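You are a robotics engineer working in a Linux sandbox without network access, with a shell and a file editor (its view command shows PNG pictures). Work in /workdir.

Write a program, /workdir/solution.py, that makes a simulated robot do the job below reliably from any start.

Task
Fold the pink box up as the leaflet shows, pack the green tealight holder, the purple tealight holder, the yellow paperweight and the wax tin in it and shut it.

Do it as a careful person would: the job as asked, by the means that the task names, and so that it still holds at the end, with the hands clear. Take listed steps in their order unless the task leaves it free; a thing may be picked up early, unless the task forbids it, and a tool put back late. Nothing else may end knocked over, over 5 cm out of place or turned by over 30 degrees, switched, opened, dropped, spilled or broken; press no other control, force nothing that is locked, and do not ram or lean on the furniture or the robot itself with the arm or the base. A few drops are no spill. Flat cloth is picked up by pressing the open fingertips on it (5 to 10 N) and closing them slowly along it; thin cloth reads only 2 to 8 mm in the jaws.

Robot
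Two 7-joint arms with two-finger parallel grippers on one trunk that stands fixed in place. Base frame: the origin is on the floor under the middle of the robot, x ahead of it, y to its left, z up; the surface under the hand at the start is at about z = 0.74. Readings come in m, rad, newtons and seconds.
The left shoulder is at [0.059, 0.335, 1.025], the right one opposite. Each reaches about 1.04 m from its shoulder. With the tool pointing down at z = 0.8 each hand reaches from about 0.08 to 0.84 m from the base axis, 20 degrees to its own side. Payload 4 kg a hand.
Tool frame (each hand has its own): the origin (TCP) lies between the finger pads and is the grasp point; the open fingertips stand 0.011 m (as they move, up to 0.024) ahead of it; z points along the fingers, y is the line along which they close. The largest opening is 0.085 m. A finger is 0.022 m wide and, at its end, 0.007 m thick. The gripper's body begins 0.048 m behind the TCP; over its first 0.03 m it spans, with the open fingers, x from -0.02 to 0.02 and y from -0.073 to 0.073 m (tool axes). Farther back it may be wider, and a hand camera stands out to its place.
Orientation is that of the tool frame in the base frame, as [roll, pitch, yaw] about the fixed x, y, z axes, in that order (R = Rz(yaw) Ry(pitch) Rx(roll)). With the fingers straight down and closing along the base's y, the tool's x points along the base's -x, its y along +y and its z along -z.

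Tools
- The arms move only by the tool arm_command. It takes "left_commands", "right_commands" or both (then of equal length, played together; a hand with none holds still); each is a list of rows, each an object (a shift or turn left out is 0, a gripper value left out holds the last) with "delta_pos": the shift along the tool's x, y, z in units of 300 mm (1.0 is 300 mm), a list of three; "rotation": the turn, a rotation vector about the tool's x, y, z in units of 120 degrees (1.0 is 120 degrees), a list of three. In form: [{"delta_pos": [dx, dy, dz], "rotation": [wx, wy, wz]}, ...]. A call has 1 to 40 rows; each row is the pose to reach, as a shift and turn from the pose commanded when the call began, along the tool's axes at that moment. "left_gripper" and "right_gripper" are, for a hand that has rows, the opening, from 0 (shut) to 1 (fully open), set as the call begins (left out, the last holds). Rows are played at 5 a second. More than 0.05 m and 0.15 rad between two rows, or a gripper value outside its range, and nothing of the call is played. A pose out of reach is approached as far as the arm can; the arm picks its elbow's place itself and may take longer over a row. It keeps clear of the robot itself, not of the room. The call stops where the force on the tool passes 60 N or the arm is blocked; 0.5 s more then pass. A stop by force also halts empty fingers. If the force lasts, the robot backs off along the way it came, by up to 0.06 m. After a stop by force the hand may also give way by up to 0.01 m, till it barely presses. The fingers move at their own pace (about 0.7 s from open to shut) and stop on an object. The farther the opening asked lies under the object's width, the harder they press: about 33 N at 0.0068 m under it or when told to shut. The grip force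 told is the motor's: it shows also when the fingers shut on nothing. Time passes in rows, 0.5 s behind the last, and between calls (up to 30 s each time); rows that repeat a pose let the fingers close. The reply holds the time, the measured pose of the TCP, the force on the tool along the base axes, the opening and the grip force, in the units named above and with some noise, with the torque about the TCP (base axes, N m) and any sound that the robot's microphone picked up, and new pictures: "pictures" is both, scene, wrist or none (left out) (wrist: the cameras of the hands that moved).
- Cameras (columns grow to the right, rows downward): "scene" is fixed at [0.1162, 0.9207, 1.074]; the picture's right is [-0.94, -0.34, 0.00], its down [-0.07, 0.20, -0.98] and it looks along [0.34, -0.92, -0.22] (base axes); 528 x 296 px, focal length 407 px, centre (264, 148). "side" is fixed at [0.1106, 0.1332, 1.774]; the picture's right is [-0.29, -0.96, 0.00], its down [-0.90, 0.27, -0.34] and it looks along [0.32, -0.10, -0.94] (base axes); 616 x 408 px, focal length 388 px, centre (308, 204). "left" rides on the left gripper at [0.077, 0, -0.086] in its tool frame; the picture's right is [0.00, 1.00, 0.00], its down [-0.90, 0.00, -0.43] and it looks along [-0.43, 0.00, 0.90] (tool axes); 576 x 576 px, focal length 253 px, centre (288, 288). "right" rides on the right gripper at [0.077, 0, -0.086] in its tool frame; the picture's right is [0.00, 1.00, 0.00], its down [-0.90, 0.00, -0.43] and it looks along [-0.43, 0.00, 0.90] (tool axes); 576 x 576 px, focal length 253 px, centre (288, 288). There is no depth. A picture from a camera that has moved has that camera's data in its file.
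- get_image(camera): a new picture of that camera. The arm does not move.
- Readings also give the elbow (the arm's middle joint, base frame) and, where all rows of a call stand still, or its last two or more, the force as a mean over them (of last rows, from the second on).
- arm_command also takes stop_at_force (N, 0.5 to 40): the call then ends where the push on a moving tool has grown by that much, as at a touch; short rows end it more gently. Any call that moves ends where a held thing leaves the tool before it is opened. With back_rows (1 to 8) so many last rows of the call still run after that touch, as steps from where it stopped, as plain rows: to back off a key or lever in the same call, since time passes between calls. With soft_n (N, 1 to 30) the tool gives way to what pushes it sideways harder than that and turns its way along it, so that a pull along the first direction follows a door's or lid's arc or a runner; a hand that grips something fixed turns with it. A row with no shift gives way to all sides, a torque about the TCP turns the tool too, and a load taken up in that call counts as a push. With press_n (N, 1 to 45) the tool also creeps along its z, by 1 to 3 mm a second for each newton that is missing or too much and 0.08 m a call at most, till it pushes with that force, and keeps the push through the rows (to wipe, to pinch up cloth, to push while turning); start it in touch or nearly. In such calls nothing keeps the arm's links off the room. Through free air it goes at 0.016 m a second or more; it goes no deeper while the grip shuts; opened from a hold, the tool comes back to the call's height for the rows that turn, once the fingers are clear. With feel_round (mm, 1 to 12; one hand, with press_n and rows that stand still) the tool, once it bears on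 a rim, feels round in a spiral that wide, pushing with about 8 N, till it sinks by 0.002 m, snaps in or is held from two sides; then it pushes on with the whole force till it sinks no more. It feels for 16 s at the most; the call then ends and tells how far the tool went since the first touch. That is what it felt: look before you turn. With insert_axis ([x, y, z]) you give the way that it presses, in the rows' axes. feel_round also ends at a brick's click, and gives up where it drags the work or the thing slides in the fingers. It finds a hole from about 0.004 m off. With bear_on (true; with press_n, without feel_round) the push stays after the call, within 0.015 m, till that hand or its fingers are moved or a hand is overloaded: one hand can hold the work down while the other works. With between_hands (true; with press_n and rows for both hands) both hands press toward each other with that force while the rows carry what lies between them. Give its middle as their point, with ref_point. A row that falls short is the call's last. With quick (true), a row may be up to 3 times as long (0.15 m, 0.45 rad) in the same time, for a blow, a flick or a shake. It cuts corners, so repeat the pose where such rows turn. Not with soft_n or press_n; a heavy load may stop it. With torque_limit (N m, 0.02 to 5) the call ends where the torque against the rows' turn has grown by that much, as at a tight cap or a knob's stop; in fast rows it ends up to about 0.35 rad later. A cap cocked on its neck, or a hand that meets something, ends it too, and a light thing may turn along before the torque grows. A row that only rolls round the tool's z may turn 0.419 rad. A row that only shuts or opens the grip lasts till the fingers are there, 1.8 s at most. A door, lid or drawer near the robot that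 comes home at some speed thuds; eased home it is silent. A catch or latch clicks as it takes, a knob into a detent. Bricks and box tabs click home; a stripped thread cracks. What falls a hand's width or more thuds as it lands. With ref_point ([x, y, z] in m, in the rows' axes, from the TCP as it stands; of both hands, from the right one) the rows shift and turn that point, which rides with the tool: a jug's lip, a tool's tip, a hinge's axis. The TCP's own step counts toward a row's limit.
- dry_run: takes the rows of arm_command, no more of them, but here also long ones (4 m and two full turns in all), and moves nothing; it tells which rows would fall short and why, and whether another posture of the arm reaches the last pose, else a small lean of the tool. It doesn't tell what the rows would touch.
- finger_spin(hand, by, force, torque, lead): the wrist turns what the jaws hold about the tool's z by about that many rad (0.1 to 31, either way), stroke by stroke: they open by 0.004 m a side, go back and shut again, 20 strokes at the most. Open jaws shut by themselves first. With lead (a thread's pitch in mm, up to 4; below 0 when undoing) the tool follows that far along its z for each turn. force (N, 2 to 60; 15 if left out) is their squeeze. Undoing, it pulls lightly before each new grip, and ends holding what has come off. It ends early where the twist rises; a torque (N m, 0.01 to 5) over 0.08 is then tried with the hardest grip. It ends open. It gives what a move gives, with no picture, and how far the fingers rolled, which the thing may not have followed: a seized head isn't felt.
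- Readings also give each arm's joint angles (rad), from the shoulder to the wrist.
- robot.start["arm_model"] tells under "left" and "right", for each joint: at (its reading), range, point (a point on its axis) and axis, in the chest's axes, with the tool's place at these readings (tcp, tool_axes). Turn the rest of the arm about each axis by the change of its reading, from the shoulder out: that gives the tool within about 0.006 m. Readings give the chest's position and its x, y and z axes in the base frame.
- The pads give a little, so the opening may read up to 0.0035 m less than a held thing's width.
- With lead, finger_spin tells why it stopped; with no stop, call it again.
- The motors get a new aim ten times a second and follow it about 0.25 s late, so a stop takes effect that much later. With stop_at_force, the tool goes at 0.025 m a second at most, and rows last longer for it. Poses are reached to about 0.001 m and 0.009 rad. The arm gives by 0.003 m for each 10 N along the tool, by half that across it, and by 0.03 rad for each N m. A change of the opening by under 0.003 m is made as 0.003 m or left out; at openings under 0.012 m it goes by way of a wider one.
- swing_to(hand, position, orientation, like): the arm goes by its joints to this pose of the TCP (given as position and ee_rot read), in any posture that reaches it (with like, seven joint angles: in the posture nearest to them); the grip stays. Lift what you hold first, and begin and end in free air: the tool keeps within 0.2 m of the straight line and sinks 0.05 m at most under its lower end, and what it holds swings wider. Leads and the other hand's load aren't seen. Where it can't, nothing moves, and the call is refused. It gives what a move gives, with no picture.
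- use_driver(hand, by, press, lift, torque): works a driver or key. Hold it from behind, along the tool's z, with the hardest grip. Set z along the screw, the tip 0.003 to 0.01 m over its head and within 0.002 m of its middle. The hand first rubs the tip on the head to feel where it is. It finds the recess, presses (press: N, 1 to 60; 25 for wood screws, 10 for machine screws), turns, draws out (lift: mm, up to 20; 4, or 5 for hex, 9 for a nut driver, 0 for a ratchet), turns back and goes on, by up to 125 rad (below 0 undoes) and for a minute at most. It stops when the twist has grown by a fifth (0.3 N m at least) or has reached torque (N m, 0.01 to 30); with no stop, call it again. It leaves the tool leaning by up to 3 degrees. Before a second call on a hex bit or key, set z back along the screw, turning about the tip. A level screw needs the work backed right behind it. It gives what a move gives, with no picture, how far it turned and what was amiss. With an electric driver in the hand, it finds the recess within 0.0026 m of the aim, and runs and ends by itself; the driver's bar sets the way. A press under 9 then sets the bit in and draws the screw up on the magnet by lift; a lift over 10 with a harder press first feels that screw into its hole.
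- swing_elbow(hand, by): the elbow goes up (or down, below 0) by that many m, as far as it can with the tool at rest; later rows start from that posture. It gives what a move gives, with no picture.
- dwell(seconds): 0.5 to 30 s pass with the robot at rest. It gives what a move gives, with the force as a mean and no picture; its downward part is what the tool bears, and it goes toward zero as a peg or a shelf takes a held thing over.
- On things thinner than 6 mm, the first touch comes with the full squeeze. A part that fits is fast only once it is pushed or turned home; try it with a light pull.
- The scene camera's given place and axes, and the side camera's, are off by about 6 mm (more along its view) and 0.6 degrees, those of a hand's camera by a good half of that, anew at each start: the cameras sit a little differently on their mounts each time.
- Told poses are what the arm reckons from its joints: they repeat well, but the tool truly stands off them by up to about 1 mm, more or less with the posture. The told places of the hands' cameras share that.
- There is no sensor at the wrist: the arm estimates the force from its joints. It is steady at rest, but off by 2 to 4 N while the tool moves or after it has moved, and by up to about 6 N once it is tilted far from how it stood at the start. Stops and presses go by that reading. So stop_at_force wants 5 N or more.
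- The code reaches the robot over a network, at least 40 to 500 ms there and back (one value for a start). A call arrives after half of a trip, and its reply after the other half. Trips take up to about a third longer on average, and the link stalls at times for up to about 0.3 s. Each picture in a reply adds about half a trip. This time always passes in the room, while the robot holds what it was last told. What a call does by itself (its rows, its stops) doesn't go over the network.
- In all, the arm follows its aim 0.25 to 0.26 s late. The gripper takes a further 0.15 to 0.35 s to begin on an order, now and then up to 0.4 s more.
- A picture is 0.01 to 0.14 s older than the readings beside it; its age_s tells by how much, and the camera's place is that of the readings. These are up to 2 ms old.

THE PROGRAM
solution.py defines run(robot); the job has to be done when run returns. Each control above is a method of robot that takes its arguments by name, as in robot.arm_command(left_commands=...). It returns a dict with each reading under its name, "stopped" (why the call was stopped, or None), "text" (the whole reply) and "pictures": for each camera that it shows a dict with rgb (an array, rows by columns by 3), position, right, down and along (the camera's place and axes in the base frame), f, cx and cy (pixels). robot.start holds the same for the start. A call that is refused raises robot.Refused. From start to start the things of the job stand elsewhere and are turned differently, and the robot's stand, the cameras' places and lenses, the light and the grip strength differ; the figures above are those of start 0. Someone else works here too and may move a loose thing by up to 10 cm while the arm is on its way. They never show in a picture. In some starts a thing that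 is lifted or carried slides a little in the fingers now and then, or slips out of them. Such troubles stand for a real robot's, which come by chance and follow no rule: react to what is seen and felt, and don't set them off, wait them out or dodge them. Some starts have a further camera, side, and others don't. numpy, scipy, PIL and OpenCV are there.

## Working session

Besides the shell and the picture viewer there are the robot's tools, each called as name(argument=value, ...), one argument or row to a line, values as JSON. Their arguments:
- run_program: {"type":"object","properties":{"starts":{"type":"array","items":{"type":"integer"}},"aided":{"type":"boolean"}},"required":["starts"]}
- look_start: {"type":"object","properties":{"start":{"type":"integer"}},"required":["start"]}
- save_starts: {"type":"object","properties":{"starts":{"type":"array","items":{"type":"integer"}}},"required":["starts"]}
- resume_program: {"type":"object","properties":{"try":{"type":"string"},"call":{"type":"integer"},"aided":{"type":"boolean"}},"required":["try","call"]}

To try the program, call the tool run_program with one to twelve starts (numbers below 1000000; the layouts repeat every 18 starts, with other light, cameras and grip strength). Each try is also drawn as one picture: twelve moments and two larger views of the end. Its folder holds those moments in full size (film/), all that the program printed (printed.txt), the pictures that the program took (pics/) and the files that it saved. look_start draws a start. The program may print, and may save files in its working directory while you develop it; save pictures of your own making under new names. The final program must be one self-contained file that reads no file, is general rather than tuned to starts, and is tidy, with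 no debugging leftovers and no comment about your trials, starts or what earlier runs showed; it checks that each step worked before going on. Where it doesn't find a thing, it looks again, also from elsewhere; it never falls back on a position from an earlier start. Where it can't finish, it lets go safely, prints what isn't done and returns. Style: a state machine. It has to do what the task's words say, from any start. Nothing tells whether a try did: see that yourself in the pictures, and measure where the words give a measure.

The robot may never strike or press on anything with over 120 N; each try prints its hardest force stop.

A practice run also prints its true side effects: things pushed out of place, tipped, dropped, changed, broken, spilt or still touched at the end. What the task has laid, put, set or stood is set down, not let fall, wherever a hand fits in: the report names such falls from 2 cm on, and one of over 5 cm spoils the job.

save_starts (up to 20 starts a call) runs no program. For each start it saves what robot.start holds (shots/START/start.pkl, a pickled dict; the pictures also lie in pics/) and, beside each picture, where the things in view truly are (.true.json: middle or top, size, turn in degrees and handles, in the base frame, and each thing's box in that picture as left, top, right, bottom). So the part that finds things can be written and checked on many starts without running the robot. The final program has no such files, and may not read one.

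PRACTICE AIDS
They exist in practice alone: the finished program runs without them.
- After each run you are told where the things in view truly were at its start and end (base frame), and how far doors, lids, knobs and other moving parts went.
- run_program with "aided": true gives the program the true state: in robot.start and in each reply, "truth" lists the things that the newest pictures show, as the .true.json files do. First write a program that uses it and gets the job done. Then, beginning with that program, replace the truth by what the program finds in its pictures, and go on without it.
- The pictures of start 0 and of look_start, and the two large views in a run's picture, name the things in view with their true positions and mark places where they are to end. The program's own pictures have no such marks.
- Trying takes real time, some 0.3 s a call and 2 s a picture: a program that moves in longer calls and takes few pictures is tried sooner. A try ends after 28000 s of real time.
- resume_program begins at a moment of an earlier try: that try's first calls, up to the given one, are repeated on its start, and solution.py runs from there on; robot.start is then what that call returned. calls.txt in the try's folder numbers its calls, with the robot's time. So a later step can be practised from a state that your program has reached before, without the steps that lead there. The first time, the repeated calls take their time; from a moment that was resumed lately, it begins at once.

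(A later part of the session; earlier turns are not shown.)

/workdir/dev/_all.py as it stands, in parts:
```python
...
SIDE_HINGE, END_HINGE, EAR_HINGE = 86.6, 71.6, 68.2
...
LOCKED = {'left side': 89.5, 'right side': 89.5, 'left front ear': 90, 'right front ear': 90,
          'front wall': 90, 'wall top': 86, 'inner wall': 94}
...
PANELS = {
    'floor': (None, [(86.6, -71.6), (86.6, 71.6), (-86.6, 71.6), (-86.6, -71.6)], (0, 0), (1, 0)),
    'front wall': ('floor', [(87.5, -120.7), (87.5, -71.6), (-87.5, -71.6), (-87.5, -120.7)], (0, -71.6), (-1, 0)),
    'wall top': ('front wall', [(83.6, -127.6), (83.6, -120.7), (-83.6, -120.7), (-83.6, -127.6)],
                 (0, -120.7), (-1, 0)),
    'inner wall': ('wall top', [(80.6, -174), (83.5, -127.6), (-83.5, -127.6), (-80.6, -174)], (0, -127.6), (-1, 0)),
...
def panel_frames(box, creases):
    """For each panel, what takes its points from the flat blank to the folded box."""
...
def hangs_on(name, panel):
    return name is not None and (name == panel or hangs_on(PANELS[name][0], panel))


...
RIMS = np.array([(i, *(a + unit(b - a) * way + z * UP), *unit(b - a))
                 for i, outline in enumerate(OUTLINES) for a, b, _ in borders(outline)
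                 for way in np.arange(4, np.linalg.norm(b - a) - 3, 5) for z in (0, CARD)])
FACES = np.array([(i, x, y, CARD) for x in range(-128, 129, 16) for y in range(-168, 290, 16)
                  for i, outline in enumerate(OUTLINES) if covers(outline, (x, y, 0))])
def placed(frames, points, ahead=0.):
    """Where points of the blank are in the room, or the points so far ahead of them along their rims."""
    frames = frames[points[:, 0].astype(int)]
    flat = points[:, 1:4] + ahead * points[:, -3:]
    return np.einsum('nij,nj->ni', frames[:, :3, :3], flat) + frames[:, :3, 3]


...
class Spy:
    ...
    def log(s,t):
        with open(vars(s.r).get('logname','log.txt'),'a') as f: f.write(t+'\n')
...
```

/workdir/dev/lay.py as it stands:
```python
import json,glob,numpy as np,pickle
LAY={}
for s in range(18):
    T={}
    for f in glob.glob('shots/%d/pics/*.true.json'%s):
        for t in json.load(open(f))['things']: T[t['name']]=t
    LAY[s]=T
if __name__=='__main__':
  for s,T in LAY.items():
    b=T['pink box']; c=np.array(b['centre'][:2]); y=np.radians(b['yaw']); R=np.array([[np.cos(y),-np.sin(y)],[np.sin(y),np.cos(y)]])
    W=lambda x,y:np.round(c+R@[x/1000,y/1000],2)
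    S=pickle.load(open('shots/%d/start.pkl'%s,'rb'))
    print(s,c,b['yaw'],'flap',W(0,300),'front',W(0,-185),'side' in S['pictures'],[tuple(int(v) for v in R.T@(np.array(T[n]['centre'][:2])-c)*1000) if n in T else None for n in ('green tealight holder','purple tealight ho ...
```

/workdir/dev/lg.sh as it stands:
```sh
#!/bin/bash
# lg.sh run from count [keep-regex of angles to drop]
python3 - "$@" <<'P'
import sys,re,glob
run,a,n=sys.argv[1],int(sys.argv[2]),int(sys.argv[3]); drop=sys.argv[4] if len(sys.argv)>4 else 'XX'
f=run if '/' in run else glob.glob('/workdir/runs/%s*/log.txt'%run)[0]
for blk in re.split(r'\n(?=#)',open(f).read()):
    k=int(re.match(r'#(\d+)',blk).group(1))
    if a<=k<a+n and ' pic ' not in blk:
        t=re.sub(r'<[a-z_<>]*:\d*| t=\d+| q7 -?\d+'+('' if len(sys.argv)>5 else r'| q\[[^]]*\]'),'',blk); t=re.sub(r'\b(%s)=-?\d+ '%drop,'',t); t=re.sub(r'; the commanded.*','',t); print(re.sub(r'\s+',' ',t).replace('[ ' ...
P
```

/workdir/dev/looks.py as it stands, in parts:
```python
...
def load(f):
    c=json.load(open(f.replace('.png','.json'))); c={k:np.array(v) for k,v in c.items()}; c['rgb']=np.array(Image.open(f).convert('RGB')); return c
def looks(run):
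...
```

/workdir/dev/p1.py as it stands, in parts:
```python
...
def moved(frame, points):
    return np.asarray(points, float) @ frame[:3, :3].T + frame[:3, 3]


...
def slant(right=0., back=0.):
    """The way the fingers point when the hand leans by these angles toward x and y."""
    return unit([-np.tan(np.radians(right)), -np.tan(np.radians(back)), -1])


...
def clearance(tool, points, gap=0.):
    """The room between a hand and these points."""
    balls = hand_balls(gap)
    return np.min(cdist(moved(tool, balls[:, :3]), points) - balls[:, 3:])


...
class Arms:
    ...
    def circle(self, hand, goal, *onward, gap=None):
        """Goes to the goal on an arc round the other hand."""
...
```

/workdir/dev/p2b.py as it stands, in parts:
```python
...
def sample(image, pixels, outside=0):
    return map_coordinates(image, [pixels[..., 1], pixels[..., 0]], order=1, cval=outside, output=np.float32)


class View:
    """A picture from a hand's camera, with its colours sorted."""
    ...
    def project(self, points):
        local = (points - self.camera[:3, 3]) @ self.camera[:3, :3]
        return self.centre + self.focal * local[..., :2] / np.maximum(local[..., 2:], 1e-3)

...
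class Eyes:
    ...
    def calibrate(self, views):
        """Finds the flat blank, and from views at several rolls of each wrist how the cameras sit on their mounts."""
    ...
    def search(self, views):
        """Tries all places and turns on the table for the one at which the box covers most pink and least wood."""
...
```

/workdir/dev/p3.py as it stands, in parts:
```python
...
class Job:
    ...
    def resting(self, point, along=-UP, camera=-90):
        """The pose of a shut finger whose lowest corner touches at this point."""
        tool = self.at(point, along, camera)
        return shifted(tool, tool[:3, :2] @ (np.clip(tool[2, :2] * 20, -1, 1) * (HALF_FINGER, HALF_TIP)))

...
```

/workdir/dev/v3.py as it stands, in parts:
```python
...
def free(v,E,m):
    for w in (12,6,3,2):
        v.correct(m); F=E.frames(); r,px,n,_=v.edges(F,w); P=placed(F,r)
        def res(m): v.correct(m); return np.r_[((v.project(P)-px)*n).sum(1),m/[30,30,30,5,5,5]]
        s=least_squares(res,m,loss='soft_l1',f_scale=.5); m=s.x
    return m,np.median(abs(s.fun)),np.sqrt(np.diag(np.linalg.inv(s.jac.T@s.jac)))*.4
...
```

View /workdir/runs/047_start0/film.png

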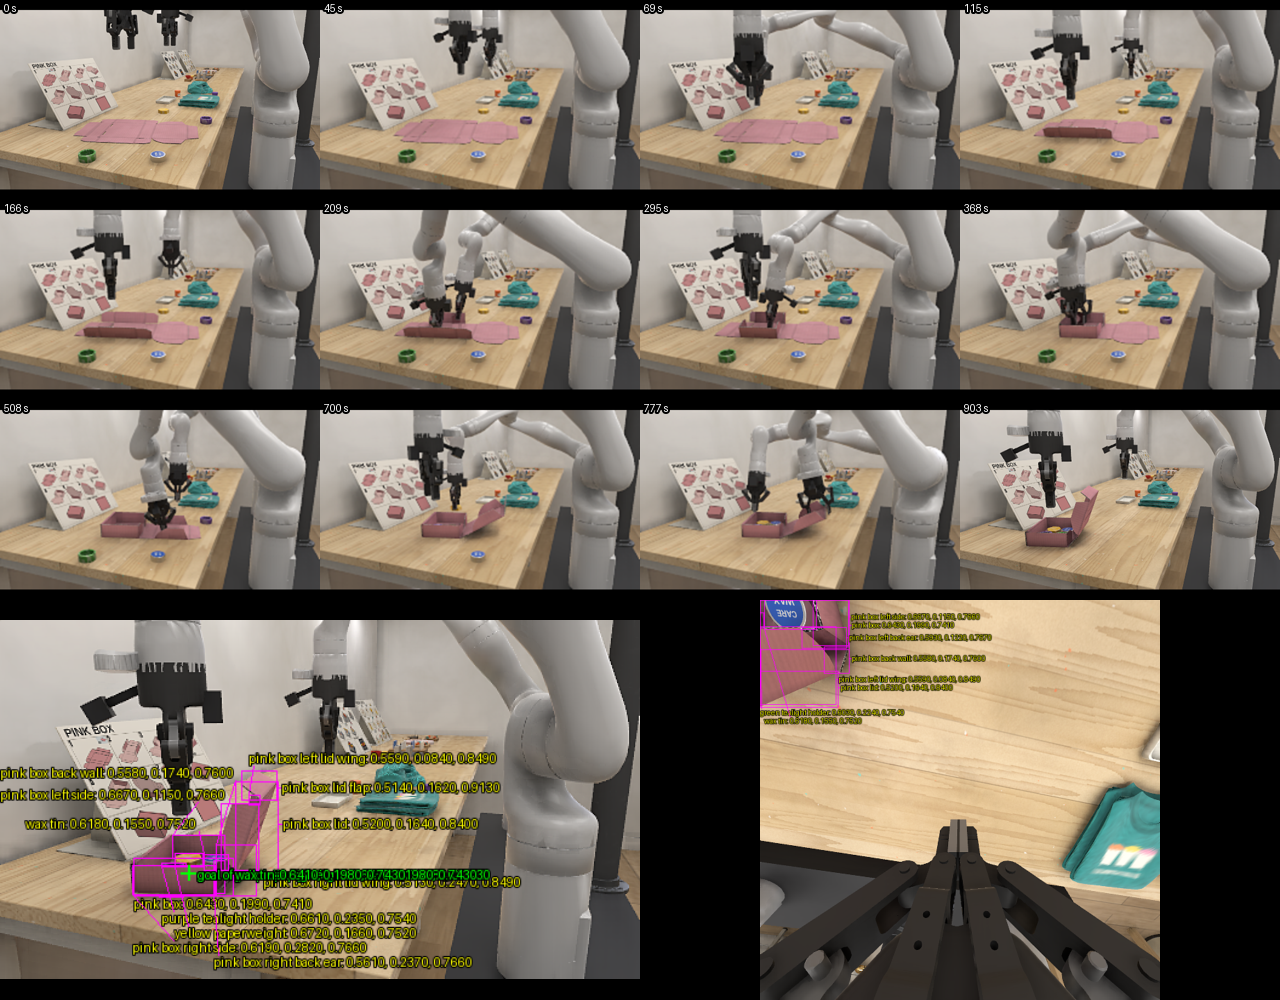

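```bash
cd /workdir; for r in 047_start2 047_start6 047_start3 046_start1; do echo == $r; n=$(grep -B3 "== 14 done" runs/$r/log.txt | grep -o '^#[0-9]*' | tr -d '#' | tail -1); dev/lg.sh /workdir/runs/$r/log.txt $((n+1)) 40 'Ls|Rs|LF|RF|LB|RB|fw|top|in' | grep -E "bear|follow|shut_lid|go_behind|V " | cut -c1-190; done
```

```text
== 047_start2
#386 bear:857 | r1 [69.1 -63.8 61.4] F[-2 0 0] g0.0 bw=28 flap=55 Lw=89 Rw=90 [0.413, -0.064, 0.741] -104.0 0
#387 bear:859 | r5 [69.3 -63.7 54.5] F[-3 2 10] g0.0 bw=28 flap=55 Lw=89 Rw=90 [0.413, -0.064, 0.741] -104.0 0
#388 bear:864 | r2 [69.4 -63.7 54.3] F[-3 2 20] g0.0 bw=28 flap=55 Lw=89 Rw=90 [0.413, -0.064, 0.742] -104.0 0
#394 follow:1413 | l3 [-12.2 217. 66.1] F[2 1 2] g62.3 bw=24 flap=66 Lw=89 Rw=90 [0.412, -0.064, 0.741] -103.0 0
#395 shut_lid:1423 | l27 [-13. 45.4 169. ] F[1 2 0] g62.3 bw=24 lid=8 flap=55 Lw=89 Rw=90 [0.412, -0.064, 0.742] -103.0 0
#396 follow:1413 | l8 [-14.3 -16.9 151.6] F[0 6 4] g63.4 bw=24 lid=28 flap=46 Lw=89 Rw=90 [0.411, -0.062, 0.741] -102.0 0
#398 go_behind:1445 | r2 [97.4 -66.9 90.3] F[-1 1 -1] g0.0 bw=24 lid=29 flap=43 Lw=89 Rw=90 [0.41, -0.062, 0.741] -102.0 0
#402 go_behind:1447 | r5 [0.1 105. 39.3] F[-1 0 0] g69.8 bw=90 lid=27 flap=43 Lw=89 Rw=90 [0.406, -0.061, 0.741] -102.0 0
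#403 go_behind:1449 | r3 [0.6 83.5 39.9] F[-3 1 -1] g69.8 bw=90 lid=28 flap=43 Lw=89 Rw=90 [0.406, -0.061, 0.741] -102.0 0
#404 follow:1413 | l7 [-13.5 -65.6 97.8] F[3 2 2] g62.3 bw=90 lid=64 flap=43 Lw=89 Rw=90 [0.406, -0.061, 0.741] -102.0 0
#405 follow:1413 | l4 [-13.2 -39.6 86.8] F[1 -3 3] g62.6 bw=85 lid=71 flap=68 Lw=89 Rw=90 [0.407, -0.061, 0.741] -102.0 0
#406 follow:1413 | l7 [-13.4 -20.1 74.9] F[1 -3 3] g62.6 bw=85 lid=73 flap=114 Lw=89 Rw=90 [0.409, -0.061, 0.741] -103.0 0
#407 follow:1413 | l9 [-12.7 -26.1 62.8] F[0 -1 7] g63.7 bw=86 lid=80 flap=110 Lw=89 Rw=90 [0.409, -0.061, 0.741] -103.0 0
#408 follow:1413 | l6 [-12.3 -29.8 61.2] F[-2 1 17] g65.2 bw=87 lid=85 flap=100 Lw=89 Rw=90 [0.409, -0.062, 0.741] -103.0 0
#409 shut_lid:1433 | l4 [-13.4 -36.4 60.7] F[0 1 0] g62.3 bw=88 lid=91 flap=89 Lw=89 Rw=90 [0.408, -0.062, 0.741] -103.0 0 ! stopped in row 3 (left hand): the held thing left the tool
#410 shut_lid:1433 | l3 [-11.7 -37.5 71.8] F[1 0 0] g62.3 bw=88 lid=91 flap=89 Lw=89 Rw=90 [0.408, -0.062, 0.741] -103.0 0
#411 shut_lid:1434 | l2 [-11.6 -37.8 121.2] F[1 1 1] g62.3 | r2 [0.9 105.1 40. ] F[-2 0 -2] g69.8 bw=88 lid=91 flap=89 Lw=89 Rw=90 [0.408, -0.062, 0.741] -103.0 0
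== 047_start6
#377 bear:857 | l1 [-69.1 -66.9 61.3] F[0 -1 -2] g0.0 bw=29 flap=55 Lw=89 Rw=89 [0.403, -0.027, 0.741] -60.0 0
#378 bear:859 | l5 [-69.5 -66.4 54.6] F[1 1 10] g0.0 bw=29 flap=55 Lw=89 Rw=89 [0.403, -0.027, 0.742] -60.0 0
#379 bear:864 | l3 [-69.6 -66.5 54.4] F[2 1 20] g0.0 bw=29 flap=55 Lw=89 Rw=89 [0.403, -0.027, 0.742] -60.0 0
#384 follow:1413 | r2 [11.8 215.6 74.1] F[1 -2 1] g61.6 bw=29 flap=55 Lw=89 Rw=89 [0.403, -0.027, 0.742] -60.0 0
#385 shut_lid:1423 | r27 [11.8 44.6 170.5] F[1 0 1] g61.6 bw=29 lid=8 flap=55 Lw=89 Rw=89 [0.402, -0.027, 0.742] -61.0 1
#386 follow:1413 | r8 [13.9 -17.6 152.8] F[4 4 4] g62.8 bw=29 lid=29 flap=55 Lw=87 Rw=89 [0.4, -0.032, 0.742] -63.0 0
#388 go_behind:1445 | l2 [-98.1 -71. 90.7] F[0 -1 -1] g0.0 bw=29 lid=28 flap=55 Lw=87 Rw=89 [0.398, -0.032, 0.741] -64.0 0
#392 go_behind:1447 | l5 [0.4 104.8 39.9] F[-1 0 -1] g70.4 bw=90 lid=26 flap=55 Lw=87 Rw=89 [0.394, -0.034, 0.741] -64.0 0
#393 go_behind:1449 | l3 [-0.4 83.5 40.1] F[0 0 -3] g70.4 bw=90 lid=26 flap=55 Lw=87 Rw=89 [0.394, -0.034, 0.741] -64.0 0
#394 follow:1413 | r7 [12. -65.9 99.2] F[1 3 2] g62.0 bw=90 lid=62 flap=55 Lw=87 Rw=89 [0.394, -0.034, 0.741] -64.0 0
#395 follow:1413 | r4 [11.7 -40.5 87.7] F[2 -2 3] g62.0 bw=85 lid=70 flap=68 Lw=87 Rw=89 [0.399, -0.031, 0.741] -63.0 0
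#396 follow:1413 | r7 [11.9 -20.4 76.7] F[2 -5 3] g62.8 bw=85 lid=72 flap=117 Lw=87 Rw=89 [0.4, -0.03, 0.741] -63.0 0
#397 follow:1413 | r9 [11.6 -27.3 64.1] F[0 -3 7] g63.6 bw=86 lid=80 flap=109 Lw=87 Rw=89 [0.4, -0.03, 0.741] -63.0 0
#398 follow:1413 | r6 [11.4 -35.5 52.8] F[2 0 2] g60.0 bw=90 lid=91 flap=89 Lw=87 Rw=89 [0.4, -0.03, 0.741] -63.0 0 ! stopped in row 6 (right hand): the held thing left the tool
#399 follow:1413 | r2 [11.5 -36.8 53.1] F[0 0 4] g63.6 bw=90 lid=91 flap=89 Lw=87 Rw=89 [0.4, -0.03, 0.741] -63.0 0
#400 shut_lid:1433 | r4 [11.9 -38.1 71.3] F[1 -1 -1] g63.2 bw=90 lid=91 flap=89 Lw=87 Rw=89 [0.4, -0.03, 0.741] -63.0 0
#401 shut_lid:1434 | l2 [-0.1 105. 40.2] F[-1 -1 -3] g70.4 | r2 [11.9 -38.3 121.4] F[0 0 0] g63.2 bw=90 lid=91 flap=89 Lw=87 Rw=89 [0.4, -0.03, 0.741] -63.0 0
== 047_start3
#407 bear:857 | r1 [70.6 -63. 61.2] F[1 1 0] g0.0 bw=29 flap=54 Lw=88 Rw=88 [0.368, 0.024, 0.741] -95.0 0
#408 bear:859 | r5 [71.4 -62.4 54. ] F[1 3 10] g0.0 bw=29 flap=54 Lw=88 Rw=88 [0.368, 0.024, 0.741] -95.0 0
#409 bear:864 | r2 [71.4 -62.5 53.8] F[0 3 21] g0.0 bw=29 flap=54 Lw=88 Rw=88 [0.368, 0.024, 0.742] -95.0 0
#414 follow:1413 | l2 [-12.6 215.6 73.2] F[-1 0 0] g62.6 bw=29 flap=54 Lw=88 Rw=88 [0.368, 0.024, 0.742] -95.0 0
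#415 shut_lid:1423 | l27 [-12.5 45.4 169.5] F[-1 3 0] g62.9 bw=29 lid=8 flap=54 Lw=88 Rw=88 [0.368, 0.024, 0.742] -95.0 0
#416 follow:1413 | l8 [-12.7 -17. 152. ] F[-1 4 1] g63.6 bw=29 lid=28 flap=45 Lw=88 Rw=88 [0.367, 0.025, 0.741] -95.0 0
#418 go_behind:1445 | r2 [101.4 -66.7 89.9] F[1 1 2] g0.0 bw=29 lid=29 flap=42 Lw=88 Rw=88 [0.365, 0.025, 0.741] -94.0 0
#422 go_behind:1447 | r5 [-0.5 104.1 40.3] F[1 -1 1] g70.0 bw=90 lid=26 flap=42 Lw=88 Rw=88 [0.36, 0.026, 0.741] -94.0 0
#423 go_behind:1449 | r3 [0.4 82.7 40. ] F[0 2 1] g69.7 bw=90 lid=26 flap=42 Lw=88 Rw=88 [0.36, 0.026, 0.741] -94.0 0
#424 follow:1413 | l7 [-12.4 -65.5 98.7] F[-2 1 1] g62.9 bw=90 lid=63 flap=42 Lw=88 Rw=88 [0.36, 0.026, 0.741] -94.0 0
#425 follow:1413 | l4 [-12.6 -39.9 87.9] F[1 -3 2] g62.9 bw=84 lid=70 flap=66 Lw=88 Rw=88 [0.363, 0.026, 0.741] -94.0 0
#426 follow:1413 | l7 [-13.2 -20.4 75.6] F[-1 -3 0] g60.9 bw=85 lid=72 flap=115 Lw=88 Rw=88 [0.364, 0.026, 0.741] -95.0 0
#427 follow:1413 | l9 [-12.5 -26.1 63.3] F[0 -2 7] g62.9 bw=86 lid=80 flap=109 Lw=88 Rw=88 [0.364, 0.026, 0.741] -95.0 0
#428 follow:1413 | l6 [-11.8 -37.4 51.9] F[0 0 2] g62.9 bw=90 lid=92 flap=88 Lw=88 Rw=88 [0.364, 0.026, 0.741] -95.0 0
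#429 shut_lid:1433 | l4 [-12.6 -37.5 71.1] F[1 0 -1] g62.9 bw=90 lid=92 flap=88 Lw=88 Rw=88 [0.364, 0.026, 0.741] -95.0 0
#430 shut_lid:1434 | l2 [-12.9 -37.6 121.3] F[1 0 1] g62.9 | r2 [0.1 104.5 40.1] F[1 1 2] g70.0 bw=90 lid=92 flap=88 Lw=88 Rw=88 [0.364, 0.026, 0.741] -95.0 0
== 046_start1
#397 bear:854 | l1 [-69.6 -67.2 62.2] F[-1 1 2] g0.0 bw=29 flap=54 Lw=95 Rw=90 [0.379, -0.085, 0.741] -72.0 0
#398 bear:858 | l6 [-69.4 -68.2 54.5] F[1 2 19] g0.0 bw=29 flap=54 Lw=95 Rw=90 [0.379, -0.085, 0.742] -72.0 0
#403 follow:1410 | r2 [12.2 215.7 75.7] F[1 -1 0] g61.6 bw=29 flap=54 Lw=95 Rw=90 [0.378, -0.085, 0.741] -72.0 0
#404 shut_lid:1420 | r27 [12.4 45.1 170.3] F[0 2 -1] g61.6 bw=29 lid=8 flap=54 Lw=95 Rw=90 [0.378, -0.085, 0.742] -72.0 0
#405 follow:1410 | r8 [12.4 -19.3 151.5] F[1 3 1] g61.6 bw=29 lid=30 flap=54 Lw=95 Rw=90 [0.378, -0.085, 0.742] -72.0 0
#407 go_behind:1440 | l2 [-97.9 -73.8 91.7] F[-1 1 2] g0.0 bw=29 lid=30 flap=54 Lw=95 Rw=90 [0.378, -0.085, 0.741] -72.0 0
#411 go_behind:1442 | l5 [0.2 104.9 39.1] F[-3 2 1] g69.5 bw=90 lid=28 flap=54 Lw=95 Rw=90 [0.375, -0.086, 0.741] -73.0 0
#412 go_behind:1444 | l3 [-0.6 83.7 39.2] F[-3 1 0] g69.5 bw=90 lid=28 flap=54 Lw=95 Rw=90 [0.375, -0.086, 0.741] -73.0 0
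#413 follow:1410 | r7 [12.7 -65. 99.4] F[-1 0 2] g61.6 bw=90 lid=64 flap=54 Lw=95 Rw=90 [0.374, -0.086, 0.741] -73.0 0
#414 follow:1410 | r4 [12.4 -39.7 88.7] F[0 -3 2] g61.9 bw=85 lid=70 flap=64 Lw=95 Rw=90 [0.375, -0.086, 0.741] -73.0 0
#415 follow:1410 | r7 [12.4 -19.9 76.8] F[0 -6 3] g62.3 bw=85 lid=72 flap=112 Lw=95 Rw=90 [0.376, -0.086, 0.741] -72.0 0
#416 follow:1410 | r9 [12.2 -26.6 63.4] F[1 -1 6] g63.3 bw=86 lid=81 flap=106 Lw=95 Rw=90 [0.376, -0.086, 0.741] -72.0 0
#417 follow:1410 | r6 [11.8 -34.8 52.7] F[0 2 3] g61.2 bw=90 lid=91 flap=90 Lw=95 Rw=90 [0.376, -0.086, 0.741] -72.0 0 ! stopped in row 6 (right hand): the held thing left the tool
#418 follow:1410 | r2 [12. -36.9 52.1] F[0 1 2] g61.2 bw=90 lid=92 flap=89 Lw=95 Rw=90 [0.376, -0.086, 0.741] -72.0 0
#419 shut_lid:1430 | r4 [12. -38.2 70.6] F[0 0 -2] g60.8 bw=90 lid=92 flap=88 Lw=95 Rw=90 [0.376, -0.086, 0.741] -72.0 0
#420 shut_lid:1431 | l2 [-1.1 105. 39.2] F[0 -1 0] g69.5 | r2 [11.9 -38.3 121.1] F[0 -1 -2] g60.8 bw=90 lid=92 flap=88 Lw=95 Rw=90 [0.376, -0.086, 0.741] -72.0 0
```

```bash
cd /workdir; cat dev/v6.py; cat dev/looks.py; grep -n -B12 "V free" runs/047_start5/log.txt | grep -E "pic|V " | cut -c1-100; ls runs/047_start5/pics | head -5; cat dev/m.py
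```

```text
"""thing finder over all recorded looks: misses, errors, false finds"""
import sys; sys.path.insert(0,'dev')
exec(''.join(open('dev/%s.py'%p).read() for p in ('p1','p2a','p2b')))
from looks import *
import glob,collections
def one(d):
    log=open(d+'/log.txt').read(); m=re.search(r"V calibrate.*?(\{.*\})",log)
    if not m: return []
    M=eval(m.group(1)); out=[]; L=[l for l in looks(d[5:]) if d[5:]+'/' in l['file']]
    for l in L:
        v=View(l['cam'],load(l['file']),np.array(M[l['cam']]))
        for n in THINGS:
            if n not in l['truth']: continue
            c=np.array(l['truth'][n]['centre'])*1000; s=sorted(v.spots(n),key=lambda s:s[0])
            if s and s[0][0]<3.5: out.append((n,s[0][0],np.linalg.norm(s[0][1][:2]-c[:2]),l['file'][5+9:]))
    n=re.search(r'#(\d+) pic right[^\n]*\n   V free (\d+)',log)
    if n:
        ls=[l for l in L if l['n'] in (int(n.group(1))-1,int(n.group(1)))]; E=Eyes(None); E.box=np.array(ls[0]['box'])
        print(d,'free',n.group(2),E.free_ahead([View(l['cam'],load(l['file']),np.array(M[l['cam']])) for l in ls]))
    return out
if __name__=='__main__':
    from multiprocessing import Pool
    R=sum(Pool(2).map(one,[d for a in sys.argv[1:] for d in sorted(glob.glob('runs/%s*'%a))]),[])
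    for n in THINGS:
        for lo,hi in ((0,1.2),(1.2,2.2),(2.2,3.5)):
            r=[x for x in R if x[0]==n and lo<=x[1]<hi]
            if r: print(n[:3],lo,len(r),'med %.1f'%np.median([x[2] for x in r]),[(round(x[1],1),round(x[2]),x[3]) for x in r if x[2]>6][:3],sum(x[2]>6 for x in r))
import json,glob,numpy as np
from PIL import Image
def load(f):
    c=json.load(open(f.replace('.png','.json'))); c={k:np.array(v) for k,v in c.items()}; c['rgb']=np.array(Image.open(f).convert('RGB')); return c
def looks(run):
    out=[]
    for d in sorted(glob.glob('/workdir/runs/%s*'%run)):
        try: L=[json.loads(l) for l in open(d+'/looks.jsonl')]
        except FileNotFoundError: continue
        F=sorted(f for f in glob.glob(d+'/pics/*.png') if '/000_' not in f)
        assert len(F)==len(L),(d,len(F),len(L))
        for l,f in zip(L,F): l['file']=f; out.append(l)
    return out
391-#183 pic left Ls=89 Rs=89 LF=90 RF=90 LB=94 RB=88 fw=89 top=88 in=91 [0.516, 0.057, 0.742] -73.0
392-#184 pic right Ls=89 Rs=89 LF=90 RF=90 LB=94 RB=88 fw=89 top=88 in=91 [0.516, 0.057, 0.742] -73.
393:   V free 24
000_left.json
000_left.png
000_right.json
000_right.png
000_scene.json
import sys
from PIL import Image
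# usage: m.py out cols scale files[:x0,y0,x1,y1]
out,cols,sc=sys.argv[1],int(sys.argv[2]),float(sys.argv[3])
ims=[]
for f in sys.argv[4:]:
    c=None
    if ':' in f: f,c=f.split(':'); c=tuple(map(int,c.split(',')))
    im=Image.open(f).convert('RGB')
    if c: im=im.crop(c)
    ims.append(im.resize((int(im.width*sc),int(im.height*sc)),Image.LANCZOS))
w=max(i.width for i in ims); h=max(i.height for i in ims)
W=Image.new('RGB',(w*cols,h*((len(ims)+cols-1)//cols)))
for k,i in enumerate(ims): W.paste(i,((k%cols)*w,(k//cols)*h))
W.save(out)
```

```bash
cd /workdir; cat > /tmp/c1.py <<'E'
exec(''.join(open('dev/%s.py'%p).read() for p in ('p1','p2a','p2b','p3')))
class E: box=np.eye(4)
j=Job.__new__(Job); j.eyes=E
sel=np.array([hangs_on(p,'lid') for p in PANELS])
pts=np.vstack([RIMS[:,:4],FACES]); pts=pts[sel[pts[:,0].astype(int)]]
def P(lid): return placed(panel_frames(np.eye(4),{**dict.fromkeys(PANELS,0),**LOCKED,'back wall':90,'lid':lid,'flap':55,'left wing':90,'right wing':90}),pts)
for top in (32,26):
  Q=np.vstack([P(l) for l in (8,16,24,top)])
  for front in (0,10,20):
    print('lid',top,'front',front)
    for lean in (10,17,26,35):
        print(lean,[ '%d:%.0f'%(c,clearance(j.resting((80,-68,52),slant(lean,-front),90+c),Q)) for c in (-30,-60,-90,-120,-135,-150,-180,-210)])
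E
python3 /tmp/c1.py
cat > /tmp/c2.py <<'E'
import sys; sys.path.insert(0,'dev')
exec(''.join(open('dev/%s.py'%p).read() for p in ('p1','p2a','p2b')))
from looks import *
d='runs/'+sys.argv[1]; log=open(d+'/log.txt').read(); M=eval(re.search(r"V calibrate.*?(\{.*\})",log).group(1))
n=int(re.search(r'#(\d+) pic right[^\n]*\n   V free (\d+)',log).group(1))
ims=[]
for l in looks(sys.argv[1]):
    if l['n'] in (n-1,n):
        pic=load(l['file']); v=View(l['cam'],pic,np.array(M[l['cam']])); im=pic['rgb'].copy(); box=np.array(l['box'])
        ways=np.arange(20,180,2)
        for x in (-88,-44,0,44,88):
            px=v.project(moved(box,[(x,-END_HINGE-w,0) for w in ways])); light=median_filter(sample(v.light,px),7); bare=sample(v.bare,px)
            print(l['cam'],x,light[::4].astype(int),''.join(str(int(b>.3)) for b in bare[::2]))
            for p in px[::3]: cv2.circle(im,tuple(int(a) for a in p),1,(255,0,0),-1)
        ims.append(im)
Image.fromarray(np.hstack(ims)).save('/tmp/free.png')
E
python3 /tmp/c2.py 047_start5
```

```text
lid 32 front 0
10 ['-30:1', '-60:-2', '-90:-10', '-120:-3', '-135:-4', '-150:-5', '-180:4', '-210:1']
17 ['-30:-1', '-60:-3', '-90:-7', '-120:8', '-135:7', '-150:6', '-180:9', '-210:-1']
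26 ['-30:4', '-60:1', '-90:3', '-120:21', '-135:21', '-150:21', '-180:12', '-210:4']
35 ['-30:15', '-60:6', '-90:14', '-120:29', '-135:32', '-150:27', '-180:21', '-210:15']
lid 32 front 10
10 ['-30:-3', '-60:-4', '-90:1', '-120:10', '-135:11', '-150:10', '-180:10', '-210:-3']
17 ['-30:4', '-60:-1', '-90:4', '-120:17', '-135:20', '-150:19', '-180:12', '-210:4']
26 ['-30:14', '-60:8', '-90:10', '-120:27', '-135:32', '-150:32', '-180:14', '-210:14']
35 ['-30:23', '-60:18', '-90:17', '-120:34', '-135:37', '-150:38', '-180:22', '-210:23']
lid 32 front 20
10 ['-30:8', '-60:5', '-90:7', '-120:22', '-135:26', '-150:27', '-180:26', '-210:8']
17 ['-30:9', '-60:9', '-90:14', '-120:26', '-135:32', '-150:33', '-180:26', '-210:9']
26 ['-30:17', '-60:17', '-90:22', '-120:32', '-135:38', '-150:41', '-180:26', '-210:17']
35 ['-30:30', '-60:27', '-90:26', '-120:39', '-135:42', '-150:45', '-180:31', '-210:30']
lid 26 front 0
10 ['-30:16', '-60:7', '-90:-7', '-120:4', '-135:5', '-150:4', '-180:12', '-210:16']
17 ['-30:16', '-60:3', '-90:-4', '-120:12', '-135:15', '-150:14', '-180:23', '-210:16']
26 ['-30:19', '-60:3', '-90:5', '-120:24', '-135:29', '-150:28', '-180:27', '-210:19']
35 ['-30:27', '-60:9', '-90:16', '-120:37', '-135:37', '-150:36', '-180:34', '-210:27']
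lid 26 front 10
10 ['-30:13', '-60:13', '-90:6', '-120:13', '-135:21', '-150:20', '-180:20', '-210:13']
17 ['-30:20', '-60:14', '-90:7', '-120:21', '-135:29', '-150:28', '-180:28', '-210:20']
26 ['-30:29', '-60:19', '-90:12', '-120:31', '-135:40', '-150:41', '-180:29', '-210:29']
35 ['-30:36', '-60:22', '-90:20', '-120:41', '-135:46', '-150:48', '-180:35', '-210:36']
lid 26 front 20
10 ['-30:24', '-60:20', '-90:20', '-120:26', '-135:35', '-150:38', '-180:38', '-210:24']
17 ['-30:25', '-60:25', '-90:23', '-120:30', '-135:40', '-150:44', '-180:42', '-210:25']
26 ['-30:30', '-60:30', '-90:26', '-120:37', '-135:48', '-150:51', '-180:41', '-210:30']
35 ['-30:44', '-60:36', '-90:30', '-120:46', '-135:52', '-150:55', '-180:45', '-210:44']
left -88 [533 533 564 579 588 632 633 635 643 608 205 207 208 197 188 149 144 142
 140 136] 1111111111111111111100000000000000000000
left -44 [473 492 546 560 565 576 616 640 641 640 635 595 315 249 250 257 338 378
 391 426] 1011111111111111111111100000000111111111
left 0 [495 499 528 569 575 579 579 583 616 640 644 641 635 461 399 420 420 433
 408 400] 1111111111111111111111111111111111111111
left 44 [486 520 550 558 573 575 584 590 594 595 625 641 648 651 644 434 434 442
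 421 426] 1111111111111111111111111111111111111111
left 88 [528 548 568 576 578 585 581 579 597 587 588 586 600 606 624 633 574 421
 411 425] 1111111111111111111111111111111111111111
right -88 [540 557 590 613 619 667 665 665 679 640 562 473 475 465 464 470 479 463
 476 477] 1111111111111111111111111111111111111111
right -44 [495 508 577 586 600 612 646 684 686 681 681 653 465 476 482 474 458 459
 461 473] 1001111111111111111111111111111111111111
right 0 [513 533 569 608 622 628 625 626 660 681 693 697 687 616 418 418 421 433
 435 443] 1111111111111111111111111111111111111111
right 44 [509 546 582 600 626 626 631 640 646 647 666 696 704 709 692 315 221 221
 222 213] 1111111111111111111111111111111000000000
right 88 [565 573 600 612 618 632 622 621 647 640 640 643 639 652 677 679 649 201
 193 160] 1111111111111111111111111111111111000000
```

View /tmp/free.png

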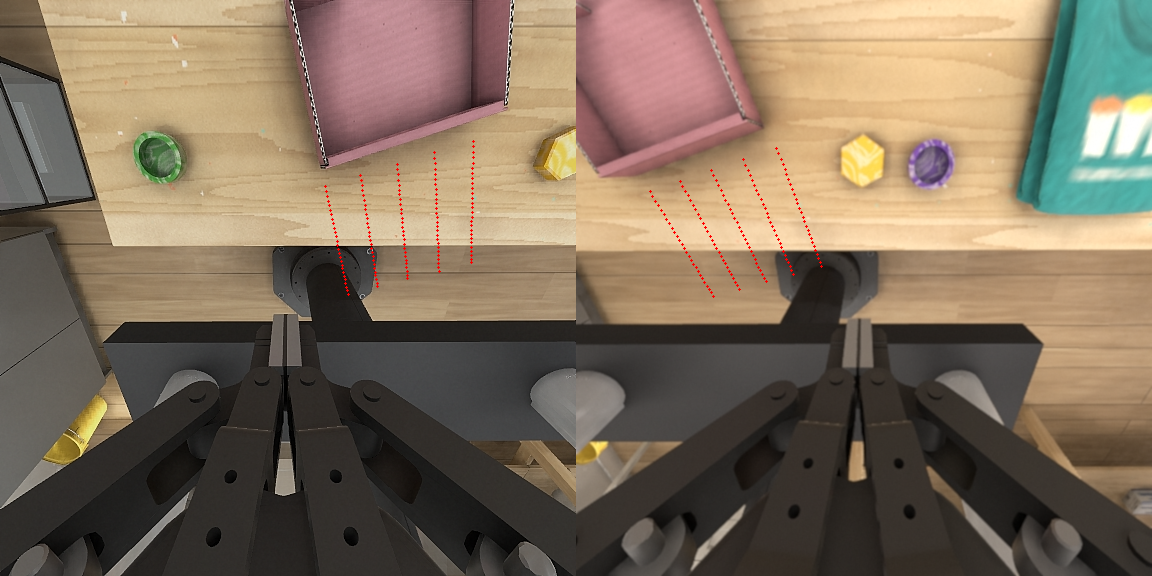

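```bash
cd /workdir; cp -r dev/bak9 dev/bak10 2>/dev/null; cp dev/p*.py dev/bak10/; grep -h -A3 "shut_lid:1434" runs/047_start[236]/log.txt runs/046_start[147]/log.txt | head -0; for r in 047_start2 047_start3 047_start6 046_start1 046_start4 046_start7; do tail -22 runs/$r/log.txt | grep "V m" ; done; cat dev/kin.py
```

```text
   V match  [1.2 0.8] -0.2 sup(134, 3) 
   V measure 91.26072935859652 [1.2 0.7] -0.2 sup(160, 3) 
   V match  [ 1.8 -1.4] 0.1 sup(129, 18) 
   V measure 91.19416049811431 [ 1.7 -1.4] 0.1 sup(131, 17) 
   V match  [-1.7 -0.5] 0.2 sup(148, 12) 
   V measure 89.36950010706083 [-1.7 -0.5] 0.2 sup(147, 29) 
   V measure 90.62009257189224 [-0.4 -0.3] -0.4 sup(149, 7) 
   V measure 97.86236936313466 [-2.4  0.7] -0.0 sup(126, 3) lid+4 Lw-21
   V measure 90.65474187778437 [1.1 0.4] 0.4 sup(151, 7) 
"""kinematics only: reach, joint limits and arm-arm distances over the layouts"""
import sys,os,pickle,time,re; sys.path.insert(0,'dev')
import numpy as np,cv2
from scipy.spatial.transform import Rotation as Rot
from scipy.spatial.distance import cdist
from lay import LAY
SRC=''.join(open('dev/%s.py'%f).read() for f in ('p1','p2a','p2b','p3')).replace('raise Trouble(','soft(')
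SRC=SRC.replace("section.frame = shifted(section.frame, section.frame[:3, :3] @ [edge, 0, floor])","pass")
SRC=SRC.replace('        return 25 - np.linalg.norm(np.minimum','        self.parts=np.round(margins).astype(int).tolist()\n        return 25 - np.linalg.norm(np.minimum')
SRC=SRC.replace('if floor < -2.8:','if floor < -9:')
P={}; exec(compile(SRC,'all','exec'),P); HANDS=P['HANDS']
def soft(t):
    if re.search('does not get|reach|stopped|where the finger',t): K.bad(t,-1)
P['soft']=soft
P['Arms'].compliance=lambda s,h: np.eye(3)*.05
P['Arms'].push=lambda s,h: np.ones(3)*9
_ch=P['Arms'].choose
def choose(s,plan,*o,**k):
    c=_ch(s,plan,*o,**k); m=s.margin(*plan(*c))
    if m<float(os.environ.get('M',-99)): K.worst['choice%s%s'%(c,list(s.elbows.values()))]=(round(m)-1000,' '.join('%d.%s=%d'%(i//9,('reach roll plo phi '*2+'apart').upper().split()[i%9] if i%9<4 else ('reach roll plo phi '*2+'apart').split()[i%9],v) for i,v in enumerate(s.parts) if v<20))
    if 0:
        keep=s.elbows
        for h in HANDS:
            c2=_ch(s,plan,[h],*o[1:],**k); m2=s.margin(*plan(*c2)); print(K.st,c2,s.elbows,round(m2),s.parts)
        s.elbows=keep
    return c
P['Arms'].choose=choose
def fk(M,q):
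    R=np.eye(3);t=np.zeros(3);Pt=[];A=[]
    for p,a,d in zip(M['P'],M['A'],q-M['q0']):
        Pt.append(R@p+t);A.append(R@a);r=cv2.Rodrigues(a*d)[0];t=R@(p-r@p)+t;R=R@r
    return R@M['tcp']+t,R@np.array(M['tool_axes']).T,np.array(Pt),np.array(A)
def swivel(h,Pt):
    a=Pt[5]-Pt[1]; a/=np.linalg.norm(a); up=np.array([0,0,1])-a*a[2]; up/=np.linalg.norm(up); side=np.cross(up,a)
    e=Pt[3]-Pt[1]; return np.degrees(np.arctan2(e@side,e@up))*(1 if h=='left' else -1)
class Kin:
    Refused=RuntimeError
    def __init__(s,st):
        s.st=st; S=s.S=pickle.load(open('shots/%d/start.pkl'%(st%18),'rb')); s.chest=np.array(S['chest position']); s.M={h:dict(S['arm_model'][h]) for h in HANDS}; s.Q={}; s.cmd={}; s.gap={}; s.worst={}; s.t=0; s.F={}
        for h,M in s.M.items():
            M['P']=np.array(M['point']); M['A']=np.array(M['axis']); M['A']/=np.linalg.norm(M['A'],axis=1)[:,None]; M['q0']=np.array(M['at']); s.Q[h]=M['q0'].copy(); s.gap[h]=.085
            s.F[h]=fk(M,s.Q[h]); s.cmd[h]=(s.F[h][0]+s.chest,Rot.from_matrix(s.F[h][1]))
        s.start={**S,**s.reply()}
    def bad(s,k,v):
        if v<s.worst.get(k,(1e9,))[0]:
            f=sys._getframe(1); names=[]
            while f:
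                if f.f_code.co_filename=='all' and f.f_code.co_name not in('move','<lambda>'): names.append(f.f_code.co_name)
                f=f.f_back
            s.worst[k]=(round(float(v)),'<'.join(names[:2]))
    def ik(s,h,p,R,note=True,like=None):
        M=s.M[h]; q=s.Q[h]; lo,hi=np.array(M['range']).T
        for i in range(10 if like is None else 60):
            t,Rr,Pt,A=s.F[h]=fk(M,q); e=np.r_[p-s.chest-t,.2*cv2.Rodrigues(R@Rr.T)[0].ravel()]
            if np.linalg.norm(e)<3e-4 and like is None: break
            J=np.vstack([np.cross(A,t-Pt).T,.2*A.T]); Ji=J.T@np.linalg.inv(J@J.T+1e-4*np.eye(6)); d=Ji@e
            if like is not None and i<45: n=(like-q)*.4; d=d+n-Ji@(J@n)
            q=np.clip(q+d*min(1,.5/(abs(d).max()+1e-9)),lo,hi)
        s.Q[h]=q
        if note:
            D=np.degrees(q); s.bad('ik',-np.linalg.norm(e)*1000); s.bad('q7',175-abs(D[6])); s.bad('q6',D[5]); s.bad('q6hi',117-D[5]); s.bad('q4',D[3]); s.bad('q4hi',145-D[3]); s.bad('q5',175-abs(D[4]))
            w=swivel(h,Pt); s.bad('sw',w); s.bad('swhi',-w)
        return np.linalg.norm(e)
    def links(s,h):
        t,R,Pt,_=s.F[h]; L=lambda a,b:np.linspace(a,b,12)
        return np.vstack([L(Pt[1],Pt[3]),L(Pt[3],Pt[5])])*1000,L(Pt[5],t-.12*R[:,2])*1000,P['pose'](t*1000,R)
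    def apart(s):
        (a,b,T),(c,d,U)=s.links('left'),s.links('right'); s.bad('arms',min(cdist(a,c).min(),cdist(a,d).min(),cdist(b,c).min()))
        if np.linalg.norm(T[:3,3]-U[:3,3])<400: A,B=(P['hand_balls'](s.gap[h]*1000) for h in HANDS); s.bad('gap',(cdist(P['moved'](T,A[:,:3]),P['moved'](U,B[:,:3]))-A[:,3:]-B[:,3]).min())
    def report(s):
        w,s.worst=s.worst,{}; lim={'ik':-1,'q7':10,'gap':12,'q6':10,'q6hi':4,'q4':12,'q4hi':4,'q5':30,'arms':145,'sw':float(os.environ.get('SW',-90)),'swhi':-float(os.environ.get('SWHI',90))}
        return ' '.join('%s=%d(%s)'%(k,v[0]+1000*k.startswith('choice'),v[1]) for k,v in w.items() if v[0]<lim.get(k,0))
    def arm_command(s,**kw):
        T={}; text=''
        for h in HANDS:
            p,R=s.cmd[h]; T[h]=[(p+R.apply(np.array(r['delta_pos'])*.3),(R*Rot.from_rotvec(np.array(r['rotation'])*np.radians(120)))) for r in kw.get(h+'_commands',[])]
            if h+'_gripper' in kw: s.gap[h]=max(kw[h+'_gripper']*.0853,0)
        for i in range(max(map(len,T.values()))):
            for h in HANDS:
                if T[h]: s.cmd[h]=T[h][i]; s.ik(h,T[h][i][0],T[h][i][1].as_matrix())
            s.apart(); s.t+=.2
        s.t+=.9
        return s.reply()
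    def swing_to(s,hand,position,orientation,like):
        p=np.array(position); R=Rot.from_euler('xyz',orientation); M=s.M[hand]; best=None; like=np.array(like); q0=s.Q[hand]
        for q7 in (0,):
            d=p-s.chest-M['P'][1]; s.Q[hand]=like.copy()
            c=s.ik(hand,p,R.as_matrix(),False,like)*1000+np.linalg.norm(s.Q[hand]-like)
            if best is None or c<best[0]: best=(c,s.Q[hand].copy())
        for k in np.linspace(0,1,12): s.F[hand]=fk(M,q0+(best[1]-q0)*k); s.apart()
        s.Q[hand]=best[1]; s.ik(hand,p,R.as_matrix()); s.cmd[hand]=(p,R); s.t+=4; return s.reply()
    def reply(s):
        r={'t':s.t,'text':'heard: click','stopped':None}
        for h in HANDS:
            p,R=s.cmd[h]; r.update({h+'_position':p,h+'_ee_rot':R.as_euler('xyz'),h+'_force':np.zeros(3),h+'_opening':s.gap[h],h+'_joint angles':s.Q[h],h+'_elbow':s.F[h][2][3]+s.chest})
        return r
class KinEyes(P['Eyes']):
    def look(s,h): pass
    def match(s,v): pass
    calibrate=search=match
    def track(s,h): pass
    def find(s,v,n,m=0): return True
    def clutter(s,p): return 0
    def free_ahead(s,v): return {12:68,15:108,17:98,1:62,16:92,14:120,4:175,6:60,2:100}.get(K.st%18,150)
    def measure(s,v,n,most=0): s.creases[n]={'side':70,'ear':88,'wing':90,'flap':55,'back wall':30,'inner wall':28,'lid':92}[n if n in('back wall','inner wall') else n.split()[-1]]; return s.creases[n]
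P['Eyes']=KinEyes
_pg=P['Job'].plan_grasp
def pg(s,n,g):
    r=_pg(s,n,g)
    if os.environ.get('G'): print(K.st,n[:3],s.in_box(n).round(),r,s.arms.homes)
    return r
P['Job'].plan_grasp=pg
def go(st,first=0,last=99):
    global K
    K=Kin(st); job=P['Job'](K); T=LAY[st%18]; b=T['pink box']; E=job.eyes
    box=P['pose']([b['centre'][0]*1000,b['centre'][1]*1000,740],P['turn'](P['UP'],b['yaw'])); D=np.eye(4)
    if st>=18: r=np.random.default_rng(st); D=box@P['pose']([*r.uniform(-20,20,2),0],P['turn'](P['UP'],r.uniform(-7,7)))@np.linalg.inv(box)
    E.box=D@box
    for n in P['THINGS']: E.things[n]=(P['moved'](D,np.array([*T[n]['centre'][:2],.74])*1000),T[n]['yaw']+30 if 'yellow' in n else None)
    out=[]
    for k,(title,action) in enumerate(P['STATES']):
        if k>last: break
        b=E.box; action(job); r=K.report()
        if k==6: out.append('drag %.0f'%np.linalg.norm((E.box-b)[:3,3]))
        if title.startswith('pack'): n=title[9:]; E.things[n]=(P['moved'](E.box,[*P['THINGS'][n].slot,0]),None)
        if r and k>=first: out.append('%d:%s'%(k,r))
    return '%d t=%d | '%(st,K.t)+'\n      '.join(out)
if __name__=='__main__':
    from multiprocessing import Pool
    from functools import partial
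    with Pool(2) as p:
        for r in p.imap(partial(go,first=int(sys.argv[1]),last=int(sys.argv[2])),list(map(int,sys.argv[3:])) or range(18)): print(r,flush=True)
```

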